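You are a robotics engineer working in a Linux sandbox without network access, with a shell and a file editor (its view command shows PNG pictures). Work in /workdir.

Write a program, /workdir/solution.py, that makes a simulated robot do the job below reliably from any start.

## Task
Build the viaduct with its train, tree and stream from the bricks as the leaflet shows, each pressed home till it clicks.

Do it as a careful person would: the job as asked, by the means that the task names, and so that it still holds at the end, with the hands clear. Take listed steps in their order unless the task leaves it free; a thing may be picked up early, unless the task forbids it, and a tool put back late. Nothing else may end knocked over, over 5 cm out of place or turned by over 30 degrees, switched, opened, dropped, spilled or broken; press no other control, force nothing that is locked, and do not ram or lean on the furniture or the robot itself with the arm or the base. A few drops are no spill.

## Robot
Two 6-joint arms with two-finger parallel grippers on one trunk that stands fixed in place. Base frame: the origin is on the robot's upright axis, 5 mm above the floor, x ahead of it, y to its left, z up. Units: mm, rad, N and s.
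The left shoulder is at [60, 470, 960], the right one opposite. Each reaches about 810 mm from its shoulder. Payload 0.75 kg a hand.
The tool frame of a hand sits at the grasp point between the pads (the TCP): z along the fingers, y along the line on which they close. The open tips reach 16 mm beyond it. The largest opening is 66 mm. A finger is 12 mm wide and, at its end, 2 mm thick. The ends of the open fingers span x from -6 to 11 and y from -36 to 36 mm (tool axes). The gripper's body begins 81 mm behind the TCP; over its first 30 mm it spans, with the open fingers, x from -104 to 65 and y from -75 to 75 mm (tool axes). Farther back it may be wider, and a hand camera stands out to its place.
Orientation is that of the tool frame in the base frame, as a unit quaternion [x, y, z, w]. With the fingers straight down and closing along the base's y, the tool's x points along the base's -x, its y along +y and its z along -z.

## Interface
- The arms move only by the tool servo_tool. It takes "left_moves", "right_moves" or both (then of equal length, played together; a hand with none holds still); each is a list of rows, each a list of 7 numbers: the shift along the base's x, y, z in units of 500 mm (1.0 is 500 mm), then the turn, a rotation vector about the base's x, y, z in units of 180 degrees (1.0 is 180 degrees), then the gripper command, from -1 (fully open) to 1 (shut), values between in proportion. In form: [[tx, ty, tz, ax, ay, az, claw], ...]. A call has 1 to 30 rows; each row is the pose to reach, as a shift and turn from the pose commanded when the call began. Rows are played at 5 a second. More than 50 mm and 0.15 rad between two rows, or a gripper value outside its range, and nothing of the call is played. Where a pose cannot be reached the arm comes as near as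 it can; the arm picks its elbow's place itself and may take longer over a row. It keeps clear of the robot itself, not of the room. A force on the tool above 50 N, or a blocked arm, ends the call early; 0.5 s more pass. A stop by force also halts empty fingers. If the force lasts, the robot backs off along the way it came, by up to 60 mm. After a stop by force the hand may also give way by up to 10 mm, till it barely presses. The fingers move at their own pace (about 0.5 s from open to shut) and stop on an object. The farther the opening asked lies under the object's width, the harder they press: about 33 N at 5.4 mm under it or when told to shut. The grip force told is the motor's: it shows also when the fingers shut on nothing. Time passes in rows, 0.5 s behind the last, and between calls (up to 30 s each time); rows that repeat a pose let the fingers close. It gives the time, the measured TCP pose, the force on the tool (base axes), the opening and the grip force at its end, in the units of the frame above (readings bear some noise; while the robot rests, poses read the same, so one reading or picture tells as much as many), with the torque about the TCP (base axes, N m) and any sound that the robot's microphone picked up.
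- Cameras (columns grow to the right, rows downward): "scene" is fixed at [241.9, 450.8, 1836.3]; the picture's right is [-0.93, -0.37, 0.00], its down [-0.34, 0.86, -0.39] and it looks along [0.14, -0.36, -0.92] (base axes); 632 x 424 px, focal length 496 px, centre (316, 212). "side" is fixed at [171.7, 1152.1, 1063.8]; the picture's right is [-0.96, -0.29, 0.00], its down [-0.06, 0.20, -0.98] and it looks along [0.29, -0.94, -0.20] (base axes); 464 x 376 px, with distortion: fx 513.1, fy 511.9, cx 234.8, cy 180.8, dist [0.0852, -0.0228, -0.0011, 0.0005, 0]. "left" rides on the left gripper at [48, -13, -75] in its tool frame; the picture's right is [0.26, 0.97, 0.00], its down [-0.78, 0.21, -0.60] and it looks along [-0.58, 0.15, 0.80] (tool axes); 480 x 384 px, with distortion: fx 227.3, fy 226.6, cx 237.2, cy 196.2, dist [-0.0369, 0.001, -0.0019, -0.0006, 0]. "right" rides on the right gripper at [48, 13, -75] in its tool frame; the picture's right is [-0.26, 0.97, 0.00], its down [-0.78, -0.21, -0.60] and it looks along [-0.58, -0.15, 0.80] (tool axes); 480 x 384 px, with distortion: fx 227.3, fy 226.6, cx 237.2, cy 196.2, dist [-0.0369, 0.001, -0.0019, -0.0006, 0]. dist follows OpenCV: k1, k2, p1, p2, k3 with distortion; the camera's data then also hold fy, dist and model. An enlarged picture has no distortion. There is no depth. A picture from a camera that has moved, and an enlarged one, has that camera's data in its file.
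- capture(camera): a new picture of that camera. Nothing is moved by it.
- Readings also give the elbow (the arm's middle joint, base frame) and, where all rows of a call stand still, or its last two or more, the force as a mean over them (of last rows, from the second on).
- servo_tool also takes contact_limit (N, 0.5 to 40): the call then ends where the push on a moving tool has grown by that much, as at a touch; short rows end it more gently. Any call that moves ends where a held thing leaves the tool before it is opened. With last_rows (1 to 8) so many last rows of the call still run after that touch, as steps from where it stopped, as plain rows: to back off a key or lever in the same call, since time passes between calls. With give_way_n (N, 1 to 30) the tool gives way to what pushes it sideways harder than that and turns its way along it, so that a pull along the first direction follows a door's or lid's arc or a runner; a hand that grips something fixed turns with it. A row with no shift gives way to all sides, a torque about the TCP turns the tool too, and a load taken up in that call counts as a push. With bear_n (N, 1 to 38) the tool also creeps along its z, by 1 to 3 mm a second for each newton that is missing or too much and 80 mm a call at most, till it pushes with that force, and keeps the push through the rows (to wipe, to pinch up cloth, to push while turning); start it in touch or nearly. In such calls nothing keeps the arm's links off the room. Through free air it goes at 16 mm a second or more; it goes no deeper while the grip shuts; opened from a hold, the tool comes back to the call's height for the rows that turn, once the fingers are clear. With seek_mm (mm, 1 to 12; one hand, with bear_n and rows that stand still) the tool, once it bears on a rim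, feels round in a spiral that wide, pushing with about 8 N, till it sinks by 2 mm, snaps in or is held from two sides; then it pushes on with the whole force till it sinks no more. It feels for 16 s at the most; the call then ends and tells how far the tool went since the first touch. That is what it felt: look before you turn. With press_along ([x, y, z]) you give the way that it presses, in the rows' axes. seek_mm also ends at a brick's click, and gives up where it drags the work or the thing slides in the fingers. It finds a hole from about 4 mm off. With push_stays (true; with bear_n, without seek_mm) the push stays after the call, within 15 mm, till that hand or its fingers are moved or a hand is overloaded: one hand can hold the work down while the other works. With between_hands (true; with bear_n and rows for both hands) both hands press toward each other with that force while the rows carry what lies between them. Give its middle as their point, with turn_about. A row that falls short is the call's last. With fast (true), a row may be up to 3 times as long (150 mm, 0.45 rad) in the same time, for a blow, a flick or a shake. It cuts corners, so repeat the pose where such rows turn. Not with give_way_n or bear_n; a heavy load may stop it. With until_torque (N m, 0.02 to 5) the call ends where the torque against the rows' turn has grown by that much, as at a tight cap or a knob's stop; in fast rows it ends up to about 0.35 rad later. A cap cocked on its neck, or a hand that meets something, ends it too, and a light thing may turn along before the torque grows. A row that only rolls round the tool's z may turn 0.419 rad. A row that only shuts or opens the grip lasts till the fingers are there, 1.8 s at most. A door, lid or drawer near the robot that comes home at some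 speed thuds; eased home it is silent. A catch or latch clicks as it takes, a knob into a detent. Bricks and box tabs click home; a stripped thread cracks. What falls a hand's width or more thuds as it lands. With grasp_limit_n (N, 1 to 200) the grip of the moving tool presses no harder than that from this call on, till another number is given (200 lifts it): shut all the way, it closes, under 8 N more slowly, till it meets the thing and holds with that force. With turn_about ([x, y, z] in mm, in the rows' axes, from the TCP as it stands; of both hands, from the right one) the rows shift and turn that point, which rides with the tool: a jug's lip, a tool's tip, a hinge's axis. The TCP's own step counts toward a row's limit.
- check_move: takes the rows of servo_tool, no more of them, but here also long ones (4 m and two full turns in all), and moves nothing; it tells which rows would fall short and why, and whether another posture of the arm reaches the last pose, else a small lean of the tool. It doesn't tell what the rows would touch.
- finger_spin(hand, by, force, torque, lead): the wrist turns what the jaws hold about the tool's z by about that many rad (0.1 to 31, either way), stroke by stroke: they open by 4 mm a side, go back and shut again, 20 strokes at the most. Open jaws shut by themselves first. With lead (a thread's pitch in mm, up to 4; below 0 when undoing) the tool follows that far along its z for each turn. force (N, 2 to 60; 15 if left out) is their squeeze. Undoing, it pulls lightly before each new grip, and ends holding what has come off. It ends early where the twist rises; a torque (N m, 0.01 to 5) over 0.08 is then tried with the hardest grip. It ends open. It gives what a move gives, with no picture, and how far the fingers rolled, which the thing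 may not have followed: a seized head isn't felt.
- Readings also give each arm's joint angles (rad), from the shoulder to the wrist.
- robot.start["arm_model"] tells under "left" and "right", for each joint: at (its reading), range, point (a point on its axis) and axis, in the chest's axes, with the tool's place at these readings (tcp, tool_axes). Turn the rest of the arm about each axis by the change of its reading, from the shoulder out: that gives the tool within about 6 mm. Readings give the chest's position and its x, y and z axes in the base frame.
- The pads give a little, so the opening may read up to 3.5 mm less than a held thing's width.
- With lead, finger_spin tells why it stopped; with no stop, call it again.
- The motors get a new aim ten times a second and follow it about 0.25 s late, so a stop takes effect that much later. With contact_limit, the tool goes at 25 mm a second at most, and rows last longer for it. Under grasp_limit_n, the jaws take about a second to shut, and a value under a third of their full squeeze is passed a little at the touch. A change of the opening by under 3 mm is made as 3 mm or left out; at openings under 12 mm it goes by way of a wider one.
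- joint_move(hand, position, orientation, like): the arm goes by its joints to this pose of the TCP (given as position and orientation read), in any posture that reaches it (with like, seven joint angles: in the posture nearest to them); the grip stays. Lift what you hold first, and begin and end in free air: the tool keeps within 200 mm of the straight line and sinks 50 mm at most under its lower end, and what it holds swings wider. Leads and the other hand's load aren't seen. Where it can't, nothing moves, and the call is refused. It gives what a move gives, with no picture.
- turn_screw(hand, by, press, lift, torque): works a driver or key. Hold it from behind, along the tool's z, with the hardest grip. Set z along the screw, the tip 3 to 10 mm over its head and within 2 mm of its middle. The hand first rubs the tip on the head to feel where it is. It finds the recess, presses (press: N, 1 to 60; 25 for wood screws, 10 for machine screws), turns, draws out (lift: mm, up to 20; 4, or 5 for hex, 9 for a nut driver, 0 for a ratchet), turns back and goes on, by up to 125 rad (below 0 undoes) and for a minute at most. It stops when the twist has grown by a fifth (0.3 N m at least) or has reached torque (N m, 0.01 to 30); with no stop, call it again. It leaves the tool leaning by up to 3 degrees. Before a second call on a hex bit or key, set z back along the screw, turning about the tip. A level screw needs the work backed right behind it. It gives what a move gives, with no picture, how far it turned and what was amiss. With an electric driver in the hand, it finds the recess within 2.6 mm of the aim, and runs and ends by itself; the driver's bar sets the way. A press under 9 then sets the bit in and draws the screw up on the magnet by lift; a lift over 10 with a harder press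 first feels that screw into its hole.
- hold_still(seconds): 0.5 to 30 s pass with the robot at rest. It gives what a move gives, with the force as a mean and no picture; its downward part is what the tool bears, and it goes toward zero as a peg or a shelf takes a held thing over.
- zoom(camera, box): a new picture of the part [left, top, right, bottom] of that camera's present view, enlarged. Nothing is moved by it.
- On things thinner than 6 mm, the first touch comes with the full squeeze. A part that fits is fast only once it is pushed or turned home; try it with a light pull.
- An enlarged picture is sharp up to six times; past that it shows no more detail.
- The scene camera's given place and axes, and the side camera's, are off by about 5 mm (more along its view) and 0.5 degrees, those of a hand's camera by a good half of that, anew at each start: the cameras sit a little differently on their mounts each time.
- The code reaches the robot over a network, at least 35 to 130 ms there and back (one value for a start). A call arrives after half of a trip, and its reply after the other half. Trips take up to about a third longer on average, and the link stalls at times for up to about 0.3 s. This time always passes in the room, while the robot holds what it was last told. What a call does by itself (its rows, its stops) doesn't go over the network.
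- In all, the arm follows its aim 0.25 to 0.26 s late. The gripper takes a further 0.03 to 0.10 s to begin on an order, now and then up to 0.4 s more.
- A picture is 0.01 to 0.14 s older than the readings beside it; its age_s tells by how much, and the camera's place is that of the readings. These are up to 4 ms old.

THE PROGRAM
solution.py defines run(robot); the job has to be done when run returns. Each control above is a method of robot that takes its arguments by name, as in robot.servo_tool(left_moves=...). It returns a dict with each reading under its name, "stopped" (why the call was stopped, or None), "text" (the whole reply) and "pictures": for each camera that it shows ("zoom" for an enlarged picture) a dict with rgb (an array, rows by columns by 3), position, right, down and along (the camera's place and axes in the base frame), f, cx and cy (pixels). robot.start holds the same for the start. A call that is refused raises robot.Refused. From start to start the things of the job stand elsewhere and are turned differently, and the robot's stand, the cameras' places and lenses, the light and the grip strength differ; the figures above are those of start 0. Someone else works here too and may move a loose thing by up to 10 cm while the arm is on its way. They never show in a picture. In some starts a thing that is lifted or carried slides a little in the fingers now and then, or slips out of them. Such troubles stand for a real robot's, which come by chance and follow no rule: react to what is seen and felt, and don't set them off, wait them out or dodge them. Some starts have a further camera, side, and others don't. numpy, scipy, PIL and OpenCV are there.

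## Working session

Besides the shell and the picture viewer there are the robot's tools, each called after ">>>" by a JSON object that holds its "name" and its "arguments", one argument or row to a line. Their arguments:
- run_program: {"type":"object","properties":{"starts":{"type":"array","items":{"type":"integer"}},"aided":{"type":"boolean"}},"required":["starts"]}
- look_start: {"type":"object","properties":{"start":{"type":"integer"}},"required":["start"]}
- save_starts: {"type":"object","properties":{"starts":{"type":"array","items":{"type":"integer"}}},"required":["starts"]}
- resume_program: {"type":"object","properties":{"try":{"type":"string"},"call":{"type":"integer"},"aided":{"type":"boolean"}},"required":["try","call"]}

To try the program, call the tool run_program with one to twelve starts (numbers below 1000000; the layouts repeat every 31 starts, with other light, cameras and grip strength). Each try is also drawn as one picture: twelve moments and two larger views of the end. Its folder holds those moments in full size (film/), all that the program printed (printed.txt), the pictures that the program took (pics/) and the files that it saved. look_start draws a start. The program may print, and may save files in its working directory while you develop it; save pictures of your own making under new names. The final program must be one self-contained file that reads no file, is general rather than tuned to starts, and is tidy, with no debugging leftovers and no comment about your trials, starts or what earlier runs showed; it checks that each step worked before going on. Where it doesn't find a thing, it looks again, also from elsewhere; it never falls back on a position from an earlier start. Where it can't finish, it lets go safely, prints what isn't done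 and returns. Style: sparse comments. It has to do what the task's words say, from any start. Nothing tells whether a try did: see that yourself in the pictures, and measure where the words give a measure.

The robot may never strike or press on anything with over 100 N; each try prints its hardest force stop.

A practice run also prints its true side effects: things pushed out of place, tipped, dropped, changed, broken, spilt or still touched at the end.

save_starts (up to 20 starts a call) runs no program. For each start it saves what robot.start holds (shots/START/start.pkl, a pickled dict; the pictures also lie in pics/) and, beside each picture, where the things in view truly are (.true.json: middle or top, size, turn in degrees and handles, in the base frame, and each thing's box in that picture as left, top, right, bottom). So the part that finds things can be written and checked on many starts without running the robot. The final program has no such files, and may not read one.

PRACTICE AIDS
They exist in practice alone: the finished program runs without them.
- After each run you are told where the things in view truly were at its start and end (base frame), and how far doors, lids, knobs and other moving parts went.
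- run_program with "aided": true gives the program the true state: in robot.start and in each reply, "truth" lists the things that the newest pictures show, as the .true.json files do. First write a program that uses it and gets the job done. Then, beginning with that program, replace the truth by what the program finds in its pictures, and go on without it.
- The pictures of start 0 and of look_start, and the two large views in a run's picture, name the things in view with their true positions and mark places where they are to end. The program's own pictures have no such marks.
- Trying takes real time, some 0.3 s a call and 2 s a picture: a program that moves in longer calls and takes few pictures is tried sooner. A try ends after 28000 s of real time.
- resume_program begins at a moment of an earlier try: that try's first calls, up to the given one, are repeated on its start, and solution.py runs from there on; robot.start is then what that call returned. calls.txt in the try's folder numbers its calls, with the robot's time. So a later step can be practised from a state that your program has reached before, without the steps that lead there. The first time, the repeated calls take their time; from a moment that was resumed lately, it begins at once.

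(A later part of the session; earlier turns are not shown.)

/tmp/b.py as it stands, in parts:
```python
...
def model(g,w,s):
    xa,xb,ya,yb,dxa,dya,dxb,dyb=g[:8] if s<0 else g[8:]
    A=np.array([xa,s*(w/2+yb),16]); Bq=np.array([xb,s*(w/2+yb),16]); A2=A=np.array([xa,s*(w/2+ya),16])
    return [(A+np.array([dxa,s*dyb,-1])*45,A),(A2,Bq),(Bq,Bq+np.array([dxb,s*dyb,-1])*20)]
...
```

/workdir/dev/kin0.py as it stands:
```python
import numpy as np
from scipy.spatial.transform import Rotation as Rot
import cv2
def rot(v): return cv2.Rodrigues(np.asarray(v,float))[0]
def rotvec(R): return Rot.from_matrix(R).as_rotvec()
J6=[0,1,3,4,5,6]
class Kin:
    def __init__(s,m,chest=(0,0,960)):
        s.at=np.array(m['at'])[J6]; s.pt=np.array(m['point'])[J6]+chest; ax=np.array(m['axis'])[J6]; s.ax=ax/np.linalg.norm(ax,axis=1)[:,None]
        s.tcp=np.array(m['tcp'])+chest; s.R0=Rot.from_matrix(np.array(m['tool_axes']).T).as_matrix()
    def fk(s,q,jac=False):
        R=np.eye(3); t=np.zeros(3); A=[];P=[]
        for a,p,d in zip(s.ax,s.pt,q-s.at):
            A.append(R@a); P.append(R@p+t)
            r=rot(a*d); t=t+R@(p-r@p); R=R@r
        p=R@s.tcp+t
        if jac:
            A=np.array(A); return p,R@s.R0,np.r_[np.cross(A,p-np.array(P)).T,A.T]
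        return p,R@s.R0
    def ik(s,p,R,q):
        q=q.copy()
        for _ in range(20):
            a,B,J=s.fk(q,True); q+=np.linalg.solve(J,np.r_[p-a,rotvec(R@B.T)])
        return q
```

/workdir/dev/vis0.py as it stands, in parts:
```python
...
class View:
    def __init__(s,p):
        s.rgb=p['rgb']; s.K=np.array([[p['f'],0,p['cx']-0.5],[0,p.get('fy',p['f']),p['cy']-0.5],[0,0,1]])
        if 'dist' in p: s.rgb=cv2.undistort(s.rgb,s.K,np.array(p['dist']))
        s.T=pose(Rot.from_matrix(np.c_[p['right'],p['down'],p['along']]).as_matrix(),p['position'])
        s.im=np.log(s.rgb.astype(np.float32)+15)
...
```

```bash
cd /workdir
cat > /tmp/a.py <<'E'
import sys; sys.path.insert(0,'dev')
from kin0 import *
import pickle
np.set_printoptions(suppress=True,linewidth=200)
S=pickle.load(open('shots/3/start.pkl','rb')); K=Kin(S['arm_model']['left'])
L=pickle.load(open('runs/004_start3/log.pkl','rb'))
R0=Rot.from_quat(S['left_orientation']).as_matrix(); Rd=Rot.from_quat([0,1,0,0]).as_matrix()
E=[];TT=[];I=[]
for i,l in enumerate(L):
    if 'cam' in l: continue
    r=l['r']; q=np.array(r['left_joint angles'])[J6]
    qc=K.ik(l['cp'],l['cR']@R0.T@Rd,q); J=K.fk(q,True)[2]
    tau=J.T@np.r_[np.array(r['left_contact_force'])/1000,r['left_torque']]
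    E.append((q-qc)*1000);TT.append(tau);I.append(i)
    if i<8 or 76<i<95 or i>108: print(i,E[-1].round(0),tau.round(2))
E=np.array(E);TT=np.array(TT);I=np.array(I)
for j in range(6):
    m=(I>5)&(I<76)|(I>93)&(I<120)
    a=np.polyfit(E[m,j],TT[m,j],1); print(j,'kp',a[0]*1000,'bias',-a[1]/a[0],'res',np.std(np.polyval(a,E[m,j])-TT[m,j]),np.percentile(TT[I<109,j],[0,5,95,100]).round(3))
E
python3 /tmp/a.py
```

```text
0 [ -3.   0. -18.   3.  29.  -1.] [-0.11 -0.89 -0.76  0.09 -0.02  0.08]
3 [ -3.  -3. -15.   2.  26.  -2.] [-0.46 -0.95 -1.07 -0.13 -0.26  0.  ]
5 [ -3. -10.  -5.   0.  22.  -2.] [-0.04 -0.86 -0.78 -0.   -0.1   0.01]
7 [ -3. -10.  -1.   3.  19. -14.] [ 0.07 -1.46 -1.08 -0.08 -0.09 -0.07]
77 [-2. 13.  6.  1. 11. -7.] [ 0.14  1.17  0.31  0.12 -0.34  0.08]
79 [ 2. 10.  6. -0. 12.  3.] [ 0.07  1.09  0.42  0.08 -0.21  0.05]
81 [-2. -3. -2.  3. 24. -4.] [-0.61  0.19  1.32 -0.19  0.75  0.02]
83 [-4.  0. -6.  1. 28.  2.] [-0.02  0.27  1.7   0.09  0.95  0.06]
85 [  1.  19. -16.  -8.  31.  -2.] [-0.14  0.2  -1.66  0.1  -0.95 -0.08]
87 [ -3.  -2.  -1.  10.  18. -14.] [-0.42  0.66  2.07  0.13  1.13  0.02]
89 [ -6.  14. -11.  22.  19. -36.] [ 0.39  0.07 -1.66 -0.1  -0.91  0.05]
91 [ 3. -3. -2. -9. 23. -0.] [-0.2   0.53  1.84 -0.14  0.94 -0.02]
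93 [  2.   6. -13.  -6.  24.  -0.] [-0.07 -0.62 -1.18 -0.11 -0.46 -0.05]
94 [-5. -8.  1.  3. 25. -8.] [ 0.11  0.73  1.61 -0.05  0.86 -0.06]
109 [-5. -9. -6.  3. 27. -9.] [ 0.11 -1.39 -1.09  0.03 -0.13  0.  ]
110 [ -5. -14.  -6.   5.  30.  -9.] [ 0.08 -2.66 -0.76 -0.01  0.53 -0.03]
112 [ -5. -21.  -6.   5.  32. -11.] [-0.05 -5.54 -2.19  0.    0.55  0.01]
113 [ -5. -28.  -6.   5.  34. -11.] [-0.32 -6.82 -1.81 -0.1   1.25  0.01]
114 [ -5. -35.  -6.   5.  36. -10.] [-0.16 -8.76 -2.53 -0.04  1.39 -0.01]
116 [ -5. -41.  -6.   5.  36. -10.] [-0.42 -9.94 -2.18 -0.12  2.01 -0.  ]
117 [ -5. -48.  -5.   4.  38. -10.] [ -0.09 -11.71  -2.9   -0.06   2.1   -0.04]
118 [ -5. -55.  -7.   4.  38. -10.] [  0.29 -12.37  -2.94   0.08   2.26  -0.04]
122 [ -5.  19.   1.   9.  21. -15.] [ 0.06  1.19  0.74  0.08 -0.1   0.03]
0 kp 22.382844911320916 bias -2.7791051137766694 res 0.20408410153401466 [-0.61  -0.451  0.307  0.503]
1 kp 133.96256580073876 bias 2.3603270551860023 res 1.7278900937574666 [-1.46  -0.942  1.084  1.406]
2 kp 198.28373613932814 bias -0.3911223309270381 res 0.6232832957312985 [-2.086 -1.873  1.974  2.075]
3 kp 7.031402269010071 bias 12.755883044140312 res 0.07918546187089762 [-0.277 -0.193  0.095  0.134]
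4 kp 0.7954940201452916 bias -165.30796746996447 res 0.8150830046283091 [-1.221 -1.149  0.976  1.127]
5 kp 1.5234321650620524 bias 4.428442649308414 res 0.019242891399440742 [-0.082 -0.057  0.046  0.082]
```

```bash
cd /workdir; cat > /tmp/a.py <<'E'
import json,numpy as np
def ok(p,head,pitch,sh,lim=1.19):
    w=np.array(p)+216*np.array([np.sin(pitch)*np.cos(head),np.sin(pitch)*np.sin(head),np.cos(pitch)])-sh
    r=np.hypot(*w[:2]); d=np.hypot(r,w[2])
    if d>600: return False
    a=np.arctan2(r,w[2])-np.arccos((305.9**2+d*d-300**2)/(2*305.9*d))
    return a-0.196<lim
S=[np.array([60,470,960]),np.array([60,-470,960])]
from collections import Counter
C=Counter()
for i in range(31):
    o=[]
    for t in json.load(open(f'shots/{i}/pics/000_scene.true.json'))['things'][1:]:
        p=[*t['centre'][:2],t['foot_top_z'][0]+4]; n=4 if t['size'][0]<50 else 2
        best=min([ph for ph in range(0,50,5) for k in range(n) for s in S if ok(p,np.radians(t['yaw']+k*360/n),np.radians(ph),s)]+[99])
        C[best]+=1
        if best>30: o.append((t['name'][:22],best,int(min(np.hypot(*(p-s)[:2]) for s in S))))
    if o: print(i,o)
print(sorted(C.items()))
E
python3 /tmp/a.py
```

```text
1 [('black two-by-four bric', 99, 659)]
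2 [('black two-by-four bric', 99, 676), ('red two-by-two brick', 40, 713)]
4 [('grey two-by-two brick', 35, 683), ('black two-by-four bric', 99, 628)]
6 [('black two-by-four bric', 99, 630)]
8 [('dark grey two-by-four ', 35, 698)]
9 [('grey two-by-two brick', 99, 700), ('black two-by-four bric', 99, 675)]
11 [('black two-by-four bric', 99, 659)]
12 [('grey two-by-two brick', 99, 704), ('black two-by-four bric', 35, 682)]
14 [('grey two-by-two brick', 40, 703)]
15 [('beige two-by-six arch ', 99, 675)]
17 [('grey two-by-two brick', 99, 685), ('beige two-by-six arch ', 99, 734)]
18 [('grey two-by-two brick', 35, 673)]
24 [('dark grey two-by-four ', 35, 658)]
25 [('black two-by-four bric', 45, 691)]
26 [('beige two-by-two brick', 99, 711), ('grey two-by-two brick', 40, 714), ('grey two-by-two brick', 35, 680)]
27 [('dark grey two-by-four ', 99, 610)]
29 [('grey two-by-two brick', 35, 684)]
30 [('beige two-by-six arch ', 99, 670)]
[(0, 365), (5, 22), (10, 11), (15, 19), (20, 10), (25, 10), (30, 3), (35, 7), (40, 3), (45, 1), (99, 14)]
```

```bash
cd /workdir; mkdir -p src; cat > src/a_base.py <<'E'
"""Builds the brick viaduct of the leaflet with two arms, guided by the studs that the cameras see.

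Lengths are in mm. A piece's frame lies at the middle of its underside, x along its length.
A hand's tip frame has the tool's axes and lies between the ends of the fingers.
"""
from collections import namedtuple

import cv2
import numpy as np
from scipy.optimize import linear_sum_assignment
from scipy.sparse.csgraph import connected_components
from scipy.spatial import cKDTree
from scipy.spatial.transform import Rotation

PITCH, BRICK, PLATE, STUD = 16.0, 19.2, 6.4, 4.2
STUD_RADII = (4.7, 3.1)

Kind = namedtuple("Kind", "columns rows height colour shape")
KINDS = {
    "base plate": Kind(14, 6, PLATE, (60, 150, 60), "box"),
    "beige brick": Kind(2, 2, BRICK, (235, 220, 175), "box"),
    "grey brick": Kind(2, 2, BRICK, (165, 165, 165), "box"),
    "arch": Kind(6, 2, BRICK, (235, 220, 175), "arch"),
    "deck plate": Kind(4, 2, PLATE, (95, 95, 95), "box"),
    "yellow brick": Kind(3, 2, BRICK, (245, 190, 45), "box"),
    "black brick": Kind(4, 2, BRICK, (55, 50, 45), "box"),
    "red brick": Kind(2, 2, BRICK, (215, 40, 35), "box"),
    "red slope": Kind(2, 2, BRICK, (215, 40, 35), "slope"),
    "white plate": Kind(3, 2, PLATE, (240, 240, 240), "box"),
    "blue plate": Kind(3, 2, PLATE, (65, 105, 190), "box"),
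    "brown round brick": Kind(2, 2, BRICK, (130, 80, 50), "round"),
    "lime round brick": Kind(2, 2, BRICK, (195, 225, 90), "round"),
}

# The leaflet's steps. Each piece: its middle in studs from the base plate's front left corner,
# the height of its underside above the plate, and its quarter turns.
DECK = 3 * BRICK + PLATE
LEAFLET = [
    [("beige brick", column, 4, 0, 0) for column in (1, 7, 13)],
    [("grey brick", column, 4, BRICK, 0) for column in (1, 7, 13)],
    [("arch", column, 4, 2 * BRICK, 0) for column in (4, 10)],
    [("deck plate", column, 4, 3 * BRICK, 0) for column in (3, 7, 11)],
    [("yellow brick", 3.5, 4, DECK, 0), ("black brick", 8, 4, DECK, 0)],
    [("red brick", 7, 4, DECK + BRICK, 0), ("red slope", 9, 4, DECK + BRICK, 0)],
    [("white plate", 6.5, 4, DECK + 2 * BRICK, 0)],
    [("blue plate", 4, 1.5, 0, 1), ("brown round brick", 10, 1, 0, 0)],
    [("lime round brick", 10, 1, BRICK, 0)],
]

OPEN = 66.0
TIP_IN_TOOL = (3.0, 0.0, 16.0)
JOINTS = [0, 1, 3, 4, 5, 6]
DEG = np.pi / 180


class Trouble(Exception):
    """A step did not work out."""


# ---------------------------------------------------------------- geometry

def rot(vector):
    return cv2.Rodrigues(np.asarray(vector, float))[0]


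def rotvec(R):
    return Rotation.from_matrix(R).as_rotvec()


def pose(R, p=(0, 0, 0)):
    T = np.eye(4)
    T[:3, :3], T[:3, 3] = R, p
    return T


def shift(x=0.0, y=0.0, z=0.0):
    return pose(np.eye(3), (x, y, z))


def flat(x, y, z, yaw):
    return pose(rot((0, 0, yaw)), (x, y, z))


def twist(six):
    return pose(rot(six[3:]), six[:3])


def untwist(T):
    return np.r_[T[:3, 3], rotvec(T[:3, :3])]


def inv(T):
    return pose(T[:3, :3].T, -T[:3, :3].T @ T[:3, 3])


def carry(T, points):
    return points @ T[:3, :3].T + T[:3, 3]


def yaw_of(T):
    return np.arctan2(T[1, 0], T[0, 0])


def norm(vectors):
    return np.linalg.norm(vectors, axis=-1)


def grid(*axes):
    return np.stack(np.meshgrid(*axes, indexing="ij"), -1).reshape(-1, len(axes)).astype(float)


def along(a, b, spacing=2.0, margin=1.5):
    """Points on the segment a-b, and its direction at each."""
    a, b = np.array(a, float), np.array(b, float)
    length = norm(b - a)
    steps = np.linspace(margin, length - margin, max(2, int(length / spacing)))
    direction = np.tile((b - a) / length, (len(steps), 1))
    return a + steps[:, None] * direction, direction


class Piece:
    def __init__(self, name, T):
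        self.name, self.T, self.kind = name, T, KINDS[name]
        columns, rows, self.height = self.kind[:3]
        self.half = np.array([columns, rows]) * PITCH / 2 - 0.1
        self.top = self.height + STUD
        self.studs = grid((np.arange(columns) - (columns - 1) / 2) * PITCH,
                          (np.arange(rows) - (rows - 1) / 2) * PITCH, [self.top])
        self.turns = (0, 1, 2, 3) if columns == rows else (0, 2)
        if self.kind.shape == "slope":
            self.studs, self.turns = self.studs[:2], (0,)

    def edges(self, eye):
        """Points and directions of the body's edges that face an eye (in the piece's frame)."""
        (a, b), h = self.half, self.height
        if self.kind.shape == "round":
            angle = np.arange(0, 360, 6) * DEG
            angle = angle[np.abs(np.sin(2 * angle)) < 0.7]
            out = np.c_[np.cos(angle), np.sin(angle), 0 * angle]
            ahead, facing = out[:, [1, 0, 2]] * (-1, 1, 0), out @ eye > a + 2
            return np.r_[out * a + (0, 0, h), out[facing] * a], np.r_[ahead, ahead[facing]]
        outline = [(-a, 0), (a, 0), (a, h), (-a, h)]
        if self.kind.shape == "slope":
            outline[2:3] = [(a, h / 4), (0, h)]
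        corners = np.array(outline)
        ahead = np.roll(corners, -1, 0) - corners
        facing = ((eye[[0, 2]] - corners) * ahead[:, ::-1] * (1, -1)).sum(1) > 0
        lines = []
        for i, ((x, z), (dx, dz)) in enumerate(zip(corners, ahead)):
            if facing[i] or facing[i - 1]:
                lines.append(along((x, -b, z), (x, b, z)))
            for y in (-b, b):
                side_seen = eye[1] * np.sign(y) > b + 8 and (i or self.kind.shape != "arch")
                if facing[i] or side_seen:
                    lines.append(along((x, y, z), (x + dx, y, z + dz)))
        return tuple(np.vstack(part) for part in zip(*lines))

    def hides(self, eye, points, margin=1.0):
        """Which of the points the piece hides from the eye."""
        to_own = inv(self.T)
        return blocked(carry(to_own, eye), carry(to_own, points),
                       np.r_[-self.half - margin, 0.5], np.r_[self.half + margin, self.height + 1])

    def distance(self, points):
        local = carry(inv(self.T), points)
        outside = np.abs(local - (0, 0, self.top / 2)) - np.r_[self.half, self.top / 2]
        return norm(np.maximum(outside, 0)) + np.minimum(outside.max(-1), 0)


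def blocked(eye, points, low, high):
    """Whether the lines from the eye to the points pass through a box."""
    ray = points - eye + 1e-9
    a, b = (low - eye) / ray, (high - eye) / ray
    enter, leave = np.minimum(a, b).max(-1), np.maximum(a, b).min(-1)
    return (enter < leave) & (enter < 1) & (leave > 0)


E
cat > src/b_vision.py <<'E'
# ---------------------------------------------------------------- pictures

class View:
    """One undistorted picture with its camera."""

    def __init__(self, picture):
        self.rgb = picture["rgb"]
        self.K = np.array([[picture["f"], 0, picture["cx"] - 0.5],
                           [0, picture.get("fy", picture["f"]), picture["cy"] - 0.5], [0, 0, 1]])
        if "dist" in picture:
            self.rgb = cv2.undistort(self.rgb, self.K, np.array(picture["dist"], float))
        axes = np.c_[picture["right"], picture["down"], picture["along"]]
        self.T = pose(Rotation.from_matrix(axes).as_matrix(), picture["position"])
        self.log = np.log(self.rgb.astype(np.float32) + 15)
        self.size = np.array(self.rgb.shape[1::-1])
        self.clear = np.ones(self.rgb.shape[:2], np.float32)

    def pixels(self, points):
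        return points[..., :2] / np.maximum(points[..., 2:], 1) * np.diag(self.K)[:2] + self.K[:2, 2]

    def on_plane(self, M, pixels, z):
        """Where pixels lie at height z of a frame whose pose in the camera is M."""
        C = inv(M)
        rays = np.c_[pixels, np.ones(len(pixels))] @ (C[:3, :3] @ np.linalg.inv(self.K)).T
        return C[:3, 3] + rays * (z - C[2, 3]) / np.minimum(rays[:, 2:], -1e-3)

    def shows(self, points):
        return (sample(self.clear, self.pixels(points)) > 0.99) & (points[..., 2] > 20)

    def from_above(self, image, M, z, low, high, step):
        H = self.K @ M[:3] @ np.array([[step, 0, low[0]], [0, step, low[1]], [0, 0, z], [0, 0, 1]])
        size = tuple(int(n) for n in (np.array(high) - low) / step)
        return cv2.warpPerspective(image, H, size, flags=cv2.INTER_LINEAR | cv2.WARP_INVERSE_MAP,
                                   borderMode=cv2.BORDER_REPLICATE)

    def rings(self, M, z, low, high, step=1 / 3, least=0.45):
        """Tops of studs at height z within a rectangle of the frame M: places and strengths."""
        score = ring_score(self.from_above(self.log, M, z, low, high, step), step)
        highest = cv2.dilate(score, np.ones((int(10 / step) | 1,) * 2, np.uint8))
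        j, i = np.array(np.nonzero(((score >= highest) & (score > least))[1:-1, 1:-1])) + 1
        x = i + vertex(score[j, i - 1], score[j, i], score[j, i + 1])
        y = j + vertex(score[j - 1, i], score[j, i], score[j + 1, i])
        points = np.c_[x * step + low[0], y * step + low[1], np.full(len(x), z)]
        whole = self.shows(carry(M, rims(points))).all(1)
        return points[whole], score[j, i][whole]

    def edge_near(self, pixels, normals, reach):
        """For each pixel, how far along its normal the best edge lies, and how strong it is."""
        offsets = np.arange(-reach - 1, reach + 1.1, 0.5)
        line = pixels[:, None] + offsets[:, None] * normals[:, None]
        sideways = normals[:, None, ::-1] * (1, -1)
        profile = sum(sample(self.log, line + k * sideways) for k in (-2, -1, 0, 1, 2)) / 5
        strength = norm(profile[:, 3:] - profile[:, :-3])
        offsets = (offsets[3:] + offsets[:-3]) / 2
        inner = strength[:, 1:-1]
        peak = (inner >= strength[:, :-2]) & (inner >= strength[:, 2:])
        best = (peak * inner * np.exp(-(offsets[1:-1] / reach) ** 2)).argmax(1)
        rows = np.arange(len(best))
        fine = vertex(*(strength[rows, best + k] for k in range(3)))
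        return offsets[best + 1] + 0.5 * np.clip(fine, -1, 1), (peak * inner)[rows, best]


def sample(image, pixels):
    at = np.asarray(pixels, np.float32).reshape(-1, 2)
    parts = [cv2.remap(image, at[None, k:k + 30000], None, cv2.INTER_LINEAR)[0]
             for k in range(0, len(at), 30000)]
    values = np.concatenate(parts) if parts else np.zeros(0)
    return values.reshape(np.shape(pixels)[:-1] + image.shape[2:])


def vertex(before, at, after):
    return (after - before) / (2 * (2 * at - before - after) + 1e-9)


def rims(studs):
    return studs[:, None] + STUD_RADII[0] * np.array([[1, 0, 0], [-1, 0, 0], [0, 1, 0], [0, -1, 0]])


def ring_score(image, step):
    """How well the edges round each pixel run along the two circles of a stud's top."""
    image = cv2.GaussianBlur(image, (0, 0), 0.7)
    gx = cv2.Sobel(image, cv2.CV_32F, 1, 0, scale=1 / (8 * step))
    gy = cv2.Sobel(image, cv2.CV_32F, 0, 1, scale=1 / (8 * step))
    xx, yy, xy = (cv2.transform(a * b, np.ones((1, 3))) for a, b in ((gx, gx), (gy, gy), (gx, gy)))
    size = np.sqrt(xx + yy + 1e-6)
    scale = size * (size / 2 + cv2.GaussianBlur(size, (0, 0), 2 / step) / 2 + 0.02)
    y, x = np.mgrid[-int(6 / step):int(6 / step) + 1, -int(6 / step):int(6 / step) + 1] * step
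    weight = sum(np.exp(-0.5 * ((np.hypot(x, y) - r) / 0.3) ** 2) / r for r in STUD_RADII)
    kernel = weight / weight.sum() * np.exp(2j * np.arctan2(y, x))
    return (cv2.filter2D((xx - yy) / scale, -1, kernel.real.copy())
            + cv2.filter2D(2 * xy / scale, -1, kernel.imag.copy()))


def normals_of(view, M, points, directions):
    pixels = view.pixels(carry(M, points))
    ahead = view.pixels(carry(M, points + 0.1 * directions)) - pixels
    return pixels, ahead[:, ::-1] * (-1, 1) / (norm(ahead)[:, None] + 1e-12)


def stud_marks(studs, pixels):
    """Marks are rows of: point of the model, pixel, normal, spread in mm."""
    return np.vstack([np.c_[studs, pixels, np.tile(n + (0.08,), (len(studs), 1))] for n in ((1, 0), (0, 1))])


def edge_marks(view, M, points, directions, reach):
    if not len(points):
        return np.zeros((0, 8))
    pixels, normals = normals_of(view, M, points, directions)
    per_mm = view.K[0, 0] / np.median(carry(M, points)[:, 2])
    offsets, strength = view.edge_near(pixels, normals, max(2.0, round(reach * per_mm)))
    marks = np.c_[points, pixels + offsets[:, None] * normals, normals, np.full(len(points), 0.2)]
    return marks[strength > 0.03]


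def misfit(view, M, marks):
    """By how many mm each mark misses."""
    seen = carry(M, marks[:, :3])
    return ((view.pixels(seen) - marks[:, 3:5]) * marks[:, 5:7]).sum(1) * seen[:, 2] / view.K[0, 0]


def fit_pose(view, M, marks, prior, start=None, widths=(20, 8, 4, 2.5, 2.5, 2.5)):
    """The twist that brings a model at M onto its marks, given its prior covariance; and its covariance."""
    six = np.zeros(6) if start is None else start.copy()
    known = np.linalg.inv(prior)
    for width in widths:
        miss = misfit(view, M @ twist(six), marks)
        J = np.array([misfit(view, M @ twist(six + d), marks) - miss for d in np.eye(6) * 1e-4]).T * 1e4
        weight = 1 / (marks[:, 7] ** 2 + (miss / width) ** 2)
        covariance = np.linalg.inv(known + J.T * weight @ J)
        six -= covariance @ (known @ six + J.T @ (weight * miss))
    return six, covariance


def spread(*sigmas):
    return np.diag(np.square(sigmas))


def finger_outline(opening):
    """Points and directions of the fingers' outline in the tip frame, the fingers to their left."""
    lines = []
    for side in (-1, 1):
        y = opening / 2
        corners = np.array([[9.65, y + 13.38, -25], [4.95, y + 1.43, 0], [4.95, y - 0.15, 0],
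                            [-4.95, y - 0.15, 0], [-11.97, y + 1.79, -20]]) * (1, side, 1)
        for a, b in ((0, 1), (2, 3), (3, 4)):
            points, directions = along(corners[a], corners[b], norm(corners[a] - corners[b]) / 12)
            lines.append((points, directions * side))
    return tuple(np.vstack(part) for part in zip(*lines))


def locate_fingers(view, mount, opening):
    """The camera's true pose in the tip frame, and the share of the fingers' outline that fits it."""
    points, directions = finger_outline(opening)
    M, best = inv(mount), np.zeros(3)
    grey = view.rgb.max(2).astype(np.float32) ** 0.5
    for step, count in ((2.0, 9), (0.6, 4)):
        normals = normals_of(view, M @ shift(*best), points, directions)[1] * 2 * step
        blurred = cv2.GaussianBlur(grey, (0, 0), 1.5 * step)
        shifts = best + grid(*[np.arange(-count, count + 1) * step] * 3)
        pixels = view.pixels(carry(M, points + shifts[:, None]))
        contrast = sample(blurred, pixels + normals) - sample(blurred, pixels - normals)
        best = shifts[np.minimum(contrast, 4).mean(1).argmax()]
    six = np.r_[best, 0, 0, 0]
    for reach in (1.2, 0.6):
        marks = edge_marks(view, M @ twist(six), points, directions, reach)
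        six = fit_pose(view, M, marks, spread(6, 6, 6, 0.002, 0.002, 0.002), six, (4, 2, 1, 0.5))[0]
    M = M @ twist(six)
    return inv(M), np.sum(np.abs(misfit(view, M, marks)) < 0.25) / len(points)


def mask_fingers(view, mount, opening):
    for side in (-1, 1):
        corners = [(sign * (5.5 + widening * back), side * (opening / 2 + out + leaning * back), -back)
                   for back in (-0.5, 62) for sign in (-1, 1)
                   for out, leaning, widening in ((-0.5, 0.09, 0.36 if sign < 0 else 0.2), (2, 0.55, 0.2))]
        pixels = view.pixels(carry(inv(mount), np.array(corners)))
        cv2.fillConvexPoly(view.clear, cv2.convexHull(pixels.round().astype(np.int32)), 0)


E
cat > /tmp/a.py <<'E'
exec(open('src/a_base.py').read()+open('src/b_vision.py').read())
import pickle,time
np.set_printoptions(suppress=True,linewidth=200)
for st in range(4):
    L=pickle.load(open(f'runs/005_start{st}/log.pkl','rb'))
    for side in ('left','right'):
        o=[]
        for k,l in enumerate([l for l in L if l['tag']=='finger' and l['side']==side][:2]):
            v=View(l['r']['pictures']['zoom']); r=l['last']
            X=inv(pose(Rotation.from_quat(r[side+'_orientation']).as_matrix(),r[side+'_position'])@shift(*TIP_IN_TOOL))@v.T
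            t=time.time(); X2,q=locate_fingers(v,X,r[side+'_gripper_width'])
            o+=[(X2-X)[:3,3].round(2),round(q,2),round(time.time()-t,2)]
        print(st,side,*o)
E
python3 /tmp/a.py
```

```text
0 left [-0.1  -0.04 -1.7 ] 0.97 0.06 [-0.2   0.45 -1.53] 0.96 0.04
0 right [-1.85  2.93  0.61] 0.99 0.04 [-1.81  2.81  1.13] 1.0 0.04
1 left [ 7.41  0.94 -5.47] 0.99 0.04 [ 7.29  0.89 -4.99] 0.97 0.04
1 right [-3.43 -0.46  5.2 ] 0.99 0.04 [-3.66 -0.52  5.32] 1.0 0.04
2 left [-1.72  3.3  10.44] 0.94 0.04 [-1.71  3.68 10.08] 0.96 0.04
2 right [-3.05  0.3  -1.92] 1.0 0.04 [-2.94  0.21 -2.11] 1.0 0.03
3 left [-5.07  5.08  5.66] 0.96 0.04 [-5.3   5.32  5.77] 0.97 0.03
3 right [-2.26 -0.9   3.65] 1.0 0.04 [-1.83 -0.96  3.91] 1.0 0.03
```

```bash
cd /workdir; cat > src/c_arm.py <<'E'
# ---------------------------------------------------------------- arms

class Arm:
    """The kinematics of one arm, as its motors read."""

    def __init__(self, model, chest):
        self.at = np.array(model["at"])[JOINTS]
        self.limits = np.array(model["range"])[JOINTS]
        self.points = carry(chest, np.array(model["point"])[JOINTS])
        axes = np.array(model["axis"])[JOINTS] @ chest[:3, :3].T
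        self.axes = axes / norm(axes)[:, None]
        self.home = chest @ pose(Rotation.from_matrix(np.transpose(model["tool_axes"])).as_matrix(), model["tcp"])
        self.shoulder, elbow, wrist = self.points[[1, 2, 4]]
        self.links = norm(np.array([elbow - self.shoulder, wrist - elbow, self.home[:3, 3] - wrist]))
        self.signs = np.sign([self.axes[0, 2], 1, 1, self.axes[3] @ (wrist - elbow), 1,
                              self.axes[5] @ self.home[:3, 2]])
        self.zero = np.zeros(6)
        self.zero = self.at - self.angles(self.home)

    def frames(self, q):
        T, frames = np.eye(4), []
        for axis, point, turn in zip(self.axes, self.points, q - self.at):
            R = rot(axis * turn)
            T = T @ pose(R, point - R @ point)
            frames.append(T)
        return frames

    def tool(self, q):
        return self.frames(q)[-1] @ self.home

    def jacobian(self, q, point):
        frames = self.frames(q)
        axes = np.array([T[:3, :3] @ axis for T, axis in zip(frames, self.axes)])
        points = np.array([carry(T, p) for T, p in zip(frames, self.points)])
        return np.r_[np.cross(axes, point - points).T, axes.T]

    def angles(self, T):
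        """Joint angles, elbow up, for tool poses (any leading shape)."""
        upper, fore, hand = self.links
        x, y, z = np.moveaxis(T[..., :3, 3] - hand * T[..., :3, 2] - self.shoulder, -1, 0)
        swing, far = np.arctan2(y, x), np.sqrt(x * x + y * y + z * z)
        bend = np.arccos(np.clip((far ** 2 - upper ** 2 - fore ** 2) / (2 * upper * fore), -1, 1))
        lean = np.arctan2(np.hypot(x, y), z) - np.arctan2(fore * np.sin(bend), upper + fore * np.cos(bend))
        c, s, cf, sf = (f(a)[..., None] for a in (swing, lean + bend) for f in (np.cos, np.sin))
        outward, across = c * T[..., 0, :3] + s * T[..., 1, :3], c * T[..., 1, :3] - s * T[..., 0, :3]
        under, ahead = cf * outward - sf * T[..., 2, :3], sf * outward + cf * T[..., 2, :3]
        wrist = (np.arctan2(across[..., 2], under[..., 2]), np.arccos(np.clip(ahead[..., 2], -1, 1)),
                 np.arctan2(ahead[..., 1], -ahead[..., 0]))
        return np.stack((swing, lean, bend) + wrist, -1) * self.signs + self.zero

    def room(self, q):
        """The angle left to the nearest joint limit, straight elbow or straight wrist."""
        to_limits = np.minimum(q - self.limits[:, 0], self.limits[:, 1] - q).min(-1)
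        return np.minimum(to_limits, np.minimum((q[..., 2] - self.zero[2] - 0.2) / 2, q[..., 4] - 0.2))


class Hand:
    """Moves one hand, and learns from its camera where the fingers truly are."""

    # Unknown errors: offsets and gains of the joints, the arm's seat, the tool, and a rest that changes with posture.
    SIGMAS = np.r_[0.015, 0.015, 0.02, 0.04, 0.04, 0.04, [0.005] * 6,
                   8, 8, 8, 0.01, 0.01, 0.01, 1, 1, 1, 0.005, 0.005, 0.005, 1, 1, 1, 0.004, 0.004, 0.004]

    def __init__(self, robot, side):
        self.robot, self.side = robot, side
        start = robot.start
        self.arm = Arm(start["arm_model"][side], pose(np.eye(3), start["chest position"]))
        self.errors, self.doubt = np.zeros(len(self.SIGMAS)), spread(*self.SIGMAS)
        self.read(start)
        self.command = self.arm.tool(self.q)
        self.mount = inv(self.command @ shift(*TIP_IN_TOOL)) @ View(start["pictures"][side]).T
        self.claw, self.last_look = -1.0, self.q
        self.play, self.sense = np.zeros(6), np.zeros(6)
        self.held = self.hold = None

    def read(self, reply):
        self.reply = reply
        q = np.array(reply[self.side + "_joint angles"])[JOINTS]
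        p = self.arm.tool(q)[:3, 3]
        J = self.arm.jacobian(q, p)[:3]
        self.q = q + J.T @ np.linalg.solve(J @ J.T + 300 ** 2 * np.eye(3), reply[self.side + "_position"] - p)
        self.opening = reply[self.side + "_gripper_width"]
        self.force = np.array(reply[self.side + "_contact_force"])

    def tip(self, q=None, errors=None):
        q = self.q if q is None else q
        offsets, gains, seat, tool, rest = (self.errors if errors is None else errors).reshape(5, 6)
        seat = shift(*self.arm.shoulder) @ twist(seat) @ shift(*-self.arm.shoulder)
        T = seat @ self.arm.tool(q + offsets + gains * (q - self.arm.at))
        return T @ shift(*TIP_IN_TOOL) @ twist(tool + rest)

    def angles(self, tip):
        tool = tip @ inv(shift(*TIP_IN_TOOL))
        for _ in range(5):
            q = self.arm.angles(tool)
            tool = tip @ inv(self.tip(q)) @ self.arm.tool(q)
        return self.arm.angles(tool)

    def send(self, commands, claws=None, **options):
        """Plays joint commands as rows."""
        rows = []
        for q, claw in zip(commands, claws or [self.claw] * len(commands)):
            T = self.arm.tool(q)
            turn = rotvec(T[:3, :3] @ self.command[:3, :3].T)
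            rows.append(np.r_[(T - self.command)[:3, 3] / 500, turn / np.pi, claw].tolist())
        self.read(self.robot.servo_tool(**{self.side + "_moves": rows}, **options))
        self.command, self.claw = T, claw

    def follow(self, path, **options):
        """Leads each joint along the path by as much as its friction holds it back."""
        middle = self.arm.angles(self.command) - self.q - self.sense * self.play
        commands, before = [], self.q
        for q in path:
            self.sense = np.where(np.abs(q - before) > 4e-4, np.sign(q - before), self.sense)
            commands.append(q + middle + self.sense * self.play)
            before = q
        for k in range(0, len(commands), 30):
            self.send(commands[k:k + 30], **options)

    def swing(self, *stops, speed=32.0):
        """Goes through joint postures and eases into the last."""
        path = [self.q]
        for q in stops:
            start = path[-1]
            poses = [self.arm.tool(start + (q - start) * t) for t in np.linspace(0, 1, 9)]
            steps = np.array([untwist(inv(a) @ b) for a, b in zip(poses, poses[1:])])
            count = int(np.ceil(8 * max(norm(steps[:, :3]).max() / speed, norm(steps[:, 3:]).max() / 0.11, 1e-3)))
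            path += [start + (q - start) * (k + 1) / count for k in range(count)]
        last = path[-1] - path[-2]
        if np.abs(last).max() > 0.02:
            path[-1:] = [path[-1] - part * last for part in (0.35, 0.08, 0)]
        self.follow(path[1:])

    def feel_play(self):
        start, leads = self.arm.angles(self.command), []
        wiggle = np.array([1, -1, 1, 1, -1, 1]) * 0.03
        for sign in (1, -1):
            self.send([start + sign * part * wiggle for part in (0, 0.6, 0.9, 1, 1)])
            leads.append(self.arm.angles(self.command) - self.q)
        self.play, self.sense = np.abs(leads[0] - leads[1]) / 2, -np.sign(wiggle)

    def open_to(self, opening, **options):
        self.send([self.arm.angles(self.command)], [float(np.clip(1 - 2 * opening / OPEN, -1, 1))], **options)

    def picture(self, box):
        return View(self.robot.zoom(camera=self.side, box=box)["pictures"]["zoom"])

    def camera(self, errors=None):
        return self.tip(errors=errors) @ self.mount

    def expect(self, T):
        """The pose in the camera of a frame T, and how it changes with the arm's errors."""
        fade = np.exp(-norm((self.q - self.last_look) * (1, 1, 1, 0.5, 0.5, 0.2)) / 2)
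        keep = np.r_[np.ones(24), np.full(6, fade)]
        self.errors, self.last_look = self.errors * keep, self.q
        self.doubt = self.doubt * np.outer(keep, keep) + spread(*self.SIGMAS) * (1 - keep ** 2)
        M = inv(self.camera()) @ T
        nudges = np.diag(self.SIGMAS) * 0.01
        H = np.array([untwist(inv(M) @ inv(self.camera(self.errors + d)) @ T) for d in nudges]).T
        return M, H / np.diag(nudges)

    def learn(self, H, prior, six, covariance):
        gain = self.doubt @ H.T @ np.linalg.inv(prior)
        self.errors = self.errors + gain @ six
        self.doubt = self.doubt - gain @ (prior - covariance) @ gain.T


def grip(heading, lean, at=(0, 0, 0)):
    """The tip's pose with the camera toward the heading and the wrist leaning that way."""
    return pose(rot((0, 0, heading)) @ rot((0, lean, 0)) @ np.diag([1.0, -1, -1]), at)


E
cat > dev/spy.py <<'E'
import pickle, time
np.set_printoptions(suppress=True, linewidth=200, precision=2)
class Spy:
    def __init__(s, robot):
        s.robot = robot; s.start = robot.start; s.Refused = robot.Refused; s.log = [('start', {}, s.pack(robot.start), 0)]
    def pack(s, r):
        r = dict(r); r['pictures'] = {k: {**p, 'rgb': cv2.imencode('.jpg', p['rgb'][..., ::-1], [cv2.IMWRITE_JPEG_QUALITY, 95, cv2.IMWRITE_JPEG_SAMPLING_FACTOR, cv2.IMWRITE_JPEG_SAMPLING_FACTOR_444])[1]} for k, p in r.get('pictures', {}).items()}
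        return r
    def __getattr__(s, name):
        def call(**kw):
            t = time.time(); r = getattr(s.robot, name)(**kw); s.log.append((name, kw, s.pack(r), time.time() - t)); return r
        return call
    def save(s): pickle.dump(s.log, open('log.pkl', 'wb'))
    def peek(s, P, k=6, cam='side'):
        v = View(s.start['pictures'][cam]); u = v.pixels(carry(inv(v.T), np.array(P, float))); h = v.size / k / 2
        try: return s.zoom(camera=cam, box=[int(a) for a in np.r_[u - h, u + h]])
        except s.Refused as e: print('peek', e)
E
cat > dev/e3.py <<'E'
def look(h,piece,box=(90,0,390,240),search=7,free=1.5,others=()):
    v=h.picture(list(box)); mask_fingers(v,h.mount,h.opening)
    M,H=h.expect(piece.T); Q=spread(free,free,0.01,1e-4,1e-4,free*0.015); S=H@h.doubt@H.T+Q+spread(.1,.1,.1,.001,.001,.001)
    six=np.zeros(6); eye=h.camera()[:3,3]
    for it in range(2):
        Mk=M@twist(six)
        R,st=v.rings(Mk,piece.top,-piece.half-search-8,piece.half+search+8)
        studs=piece.studs
        for o in others: studs=studs[~o.hides(eye,carry(piece.T,rims(studs))).any(1)]
        tree=cKDTree(R[:,:2]); sh=grid(*[np.arange(-search,search+.1)]*2)
        d,k=tree.query(studs[:,:2]+sh[:,None]); b=(np.exp(-(d/2.5)**2)*st[k]).sum(1).argmax(); ok=d[b]<4
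        marks=stud_marks(studs[ok],v.pixels(carry(Mk,R[k[b][ok]])))
        six,C=fit_pose(v,M,marks,S,six); search=2
    h.learn(H,S,six,C); d=Q@np.linalg.solve(S,six); piece.T=piece.T@flat(d[0],d[1],0,d[5])
    print(len(h.robot.log)-1,'look',piece.name,ok.sum(),'res %.3f'%np.median(np.abs(misfit(v,M@twist(six),marks))),fmt(six),'moved',fmt(d))
    return v,M@twist(six)
def fmt(s): return np.r_[s[:3],s[3:]/DEG]
def held(h,v,piece,G):
    M=inv(h.mount)@G; six=np.zeros(6); S=spread(2,1,2,.03,.06,.03)
    R,st=v.rings(M,piece.top,-piece.half-8,piece.half+8); d,k=cKDTree(R).query(piece.studs); ok=d<5
    marks=stud_marks(piece.studs[ok],v.pixels(carry(M,R[k[ok]]))); six,C=fit_pose(v,M,marks,S); s0=six
    P,D=piece.edges(inv(M)[:3,3]); vis=v.shows(carry(M@twist(six),P))
    for s in piece.studs: vis&=~blocked(inv(M)[:3,3],P,s-(5,5,STUD),s+(5,5,.3))
    for reach in (1.2,.6):
        em=edge_marks(v,M@twist(six),P[vis],D[vis],reach); six,C=fit_pose(v,M,np.r_[marks,em],S,six,(4,2,1.5))
    print('  held',ok.sum(),fmt(s0),fmt(six),'res',np.median(np.abs(misfit(v,M@twist(six),marks))).round(3),np.median(np.abs(misfit(v,M@twist(six),em))).round(3),len(em))
    return G@twist(six)
def settle(h,T,n=4,tol=.35):
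    q=h.angles(T)
    for k in range(n):
        h.swing(q); e=(h.tip()-T)[:3,3]
        print('   settle',e,(h.q-q)*1000,h.force)
        if norm(e)<tol: break
def run(robot):
  robot=Spy(robot)
  try:
    tr=robot.start['truth']; mk=lambda n,t:Piece(n,flat(*t['centre'][:2],t['foot_top_z'][0],t['yaw']*DEG))
    base=mk('base plate',tr[0]); h=Hand(robot,'left')
    h.swing(h.angles(grip(np.pi/2,0,(369,200,890)))); h.feel_play(); print('play',h.play*1000)
    h.mount,q=locate_fingers(h.picture([100,60,380,284]),h.mount,h.opening); print(h.mount,q)
    look(h,base,(0,0,480,384),25,0.3); look(h,base,(60,0,420,288),7,0.3)
    done=[]
    for p,head,target,gh in ((mk('beige brick',tr[1]),0,shift(0,16,PLATE)@flat(0,0,0,np.pi),9),(mk('deck plate',tr[10]),np.pi,shift(0,16,PLATE+BRICK),1.5)):
        G=grip(head,0,(0,0,gh))
        h.swing(h.angles(shift(z=100)@p.T@G),h.angles(shift(z=35)@p.T@G)); look(h,p)
        settle(h,shift(z=12)@p.T@G,1); look(h,p,(120,0,360,192))
        settle(h,p.T@G); look(h,p,(120,0,360,192))
        hold=inv(h.tip())@p.T
        h.open_to(0); print(h.reply['text'][:330])
        robot.peek(h.tip()[:3,3])
        h.swing(h.angles(shift(z=60)@h.tip()))
        v=h.picture([120,0,360,192]); mask_fingers(v,h.mount,h.opening); hold=held(h,v,p,hold)
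        for z in (25,6):
            settle(h,shift(z=z)@base.T@target@inv(hold),1 if z>10 else 3); p.T=h.tip()@hold
            v,M=look(h,base,others=done+[p]); hold=held(h,v,p,hold)
        settle(h,shift(z=5)@base.T@target@inv(hold)); robot.peek(h.tip()[:3,3])
        c0=h.arm.angles(h.command); J=h.arm.jacobian(h.q,(h.arm.tool(h.q)@shift(*TIP_IN_TOOL))[:3,3])
        for F in (0,3,6,9,13,17,21,25,30):
            h.send([c0-J[2]*F/230e3]*2); p.T=h.tip()@hold
            print('press',F,h.force,h.reply['stopped'],[k for k in h.reply if not k.startswith(('left','right','chest'))],(h.arm.angles(h.command)-h.q)*1000)
            v,M=look(h,base,others=done+[p]); hold=held(h,v,p,hold)
            print('   REL',fmt(untwist(inv(base.T@target)@h.tip()@hold)),fmt(untwist(inv(M@target)@inv(h.mount)@hold)))
            if 'click' in h.reply['text']: print(h.reply['text'][-300:]); break
        robot.peek(h.tip()[:3,3])
        h.send([c0-J[2]*6/230e3]*2); print(h.force); h.open_to(44)
        h.swing(h.angles(shift(z=20)@h.tip())); p.T=base.T@target
        v,M=look(h,base,others=done+[p]); held(h,v,p,inv(h.tip())@base.T@target); done.append(p)
        h.swing(h.angles(shift(z=60)@h.tip())); h.open_to(56)
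  finally: robot.save()
E
cat src/a_base.py src/b_vision.py src/c_arm.py dev/spy.py dev/e3.py > solution.py
```

```text
(no output)
```

>>> {"name": "run_program", "arguments": {
  "starts": [3],
  "aided": true
}}

```text
start 3: the program ran to its end; ended at 79 s after 104 calls; force stops 0; side effects: none; picture: runs/006_start3/film.png
truly, at the start (base frame, mm): green base plate middle [369.0, 164.0, 750.0], turned -90.0 degrees; beige two-by-two brick middle [483.0, 264.0, 756.0], turned 83.0 degrees; beige two-by-two brick middle [318.0, 3.0, 756.0], turned -42.0 degrees; beige two-by-two brick middle [559.0, -224.0, 756.0], turned 138.0 degrees; grey two-by-two brick middle [503.0, -7.0, 756.0], turned -98.0 degrees; grey two-by-two brick middle [281.0, -201.0, 756.0], turned -154.0 degrees; grey two-by-two brick middle [569.0, 83.0, 756.0], turned -121.0 degrees; beige two-by-six arch brick middle [566.0, -156.0, 756.0], turned 160.0 degrees; beige two-by-six arch brick middle [324.0, -111.0, 756.0], turned 74.0 degrees; dark grey two-by-four building plate middle [497.0, 340.0, 750.0], turned 84.0 degrees; dark grey two-by-four building plate middle [434.0, 349.0, 750.0], turned -102.0 degrees; dark grey two-by-four building plate middle [544.0, 246.0, 750.0], turned -126.0 degrees; black two-by-four brick middle [437.0, -31.0, 756.0], turned -81.0 degrees; yellow two-by-three brick middle [359.0, 345.0, 756.0], turned 157.0 degrees; red two-by-two brick middle [359.0, -251.0, 756.0], turned 58.0 degrees; red two-by-two sloped brick middle [623.0, 321.0, 756.0], turned 77.0 degrees
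truly, at the end (base frame, mm): green base plate middle [369.0, 162.0, 750.0], turned -89.0 degrees; beige two-by-two brick middle [383.0, 166.0, 767.0], turned 94.0 degrees; beige two-by-two brick middle [318.0, 3.0, 756.0], turned -42.0 degrees; beige two-by-two brick middle [559.0, -224.0, 756.0], turned 138.0 degrees; grey two-by-two brick middle [503.0, -7.0, 756.0], turned -98.0 degrees; grey two-by-two brick middle [281.0, -201.0, 756.0], turned -154.0 degrees; grey two-by-two brick middle [569.0, 83.0, 756.0], turned -121.0 degrees; beige two-by-six arch brick middle [566.0, -156.0, 756.0], turned 160.0 degrees; beige two-by-six arch brick middle [324.0, -111.0, 756.0], turned 74.0 degrees; dark grey two-by-four building plate middle [497.0, 340.0, 750.0], turned 84.0 degrees; dark grey two-by-four building plate middle [382.0, 162.0, 784.0], turned -68.0 degrees; dark grey two-by-four building plate middle [544.0, 246.0, 750.0], turned -126.0 degrees; black two-by-four brick middle [437.0, -31.0, 756.0], turned -81.0 degrees; yellow two-by-three brick middle [359.0, 345.0, 756.0], turned 157.0 degrees; red two-by-two brick middle [359.0, -251.0, 756.0], turned 58.0 degrees; red two-by-two sloped brick middle [623.0, 321.0, 756.0], turned 77.0 degrees
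 0.11] [0.01 0.02 0.13 0.06 0.03 0.05] res 0.058 0.139 85
   REL [ 0.28 -0.7   7.86  0.14 -0.67  0.35] [ 0.28 -0.7   8.    0.13 -0.67  0.35]
press 13 [ 2.4 -2.  33.4] None ['stopped', 'text', 'time_s', 'truth', 'pictures'] [  4.96  62.44  32.66 -24.76 -19.97  28.38]
89 look base plate 12 res 0.040 [ 0.05 -0.09 -0.13 -0.02  0.   -0.02] moved [ 0.05 -0.07 -0.   -0.    0.   -0.02]
  held 7 [-0.26 -0.02  0.87  0.13  0.72  0.02] [ 0.01 -0.02  0.41 -0.11 -0.07 -0.07] res 0.06 0.118 85
   REL [ 0.26 -0.71  7.97  0.05 -0.8   0.35] [ 0.26 -0.71  8.05  0.06 -0.81  0.35]
press 17 [ 0.7 -0.9 32.8] None ['stopped', 'text', 'time_s', 'truth', 'pictures'] [  4.63  69.91  31.28 -23.86  -9.48  26.38]
91 look base plate 11 res 0.026 [ 0.13 -0.08 -0.1  -0.01  0.01  0.03] moved [ 0.12 -0.07 -0.   -0.    0.    0.03]
  held 7 [0.04 0.02 1.63 0.09 0.71 0.04] [ 0.15  0.02  1.39 -0.05  0.45  0.01] res 0.05 0.115 83
   REL [ 0.24 -0.69  7.95  0.21 -0.5   0.38] [ 0.23 -0.69  7.99  0.21 -0.51  0.38]
press 21 [ 4.1 -4.6 34.4] None ['stopped', 'text', 'time_s', 'truth', 'pictures'] [  4.93  76.41  34.72 -23.74  -7.77  26.38]
93 look base plate 11 res 0.020 [-0.06 -0.02  0.02 -0.01 -0.01  0.02] moved [-0.05 -0.02  0.   -0.   -0.    0.01]
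  held 7 [-0.05 -0.02  1.17  0.18  0.29  0.07] [ 0.14 -0.    0.83  0.11 -0.3  -0.02] res 0.06 0.13 83
   REL [ 0.19 -0.71  7.99  0.31 -0.78  0.35] [ 0.19 -0.71  7.98  0.31 -0.77  0.35]
press 25 [ 2.5 -2.8 37. ] None ['stopped', 'text', 'time_s', 'truth', 'pictures'] [  5.65  80.39  39.13 -23.49  -7.59  28.38]
95 look base plate 9 res 0.028 [-0.31 -0.48  0.02 -0.02 -0.03  0.05] moved [-0.28 -0.43  0.   -0.   -0.    0.05]
  held 7 [ 0.15 -0.05  2.01  0.35  0.43  0.16] [ 0.35 -0.05  1.64  0.12 -0.03  0.08] res 0.078 0.127 84
   REL [ 0.17 -0.47  7.97  0.3  -0.64  0.3 ] [ 0.18 -0.47  7.96  0.3  -0.62  0.3 ]
press 30 [ 4.4 -3.6 40.2] None ['stopped', 'text', 'time_s', 'truth', 'pictures'] [  6.36  90.23  44.34 -23.9   -7.51  30.39]
97 look base plate 9 res 0.029 [-0.16  0.18 -0.03 -0.02 -0.01 -0.08] moved [-0.14  0.16 -0.   -0.   -0.   -0.08]
  held 7 [-0.21  0.01  0.43  0.2   0.42  0.05] [-0.    0.02  0.04  0.03 -0.03 -0.02] res 0.074 0.131 84
   REL [ 0.12 -0.46  8.02  0.32 -0.68  0.31] [ 0.12 -0.47  8.04  0.33 -0.68  0.31]
[ 1.4 -1.6 24.1]
102 look base plate 16 res 0.021 [-0.55 -3.08  0.69 -0.02  0.03  0.37] moved [-0.46 -2.73  0.   -0.    0.    0.38]
  held 2 [ 2.52 -0.71  3.87  0.49 -6.75  9.31] [ 2.47 -0.76  4.15 -1.14 -7.04  9.36] res 0.039 0.158 81
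```

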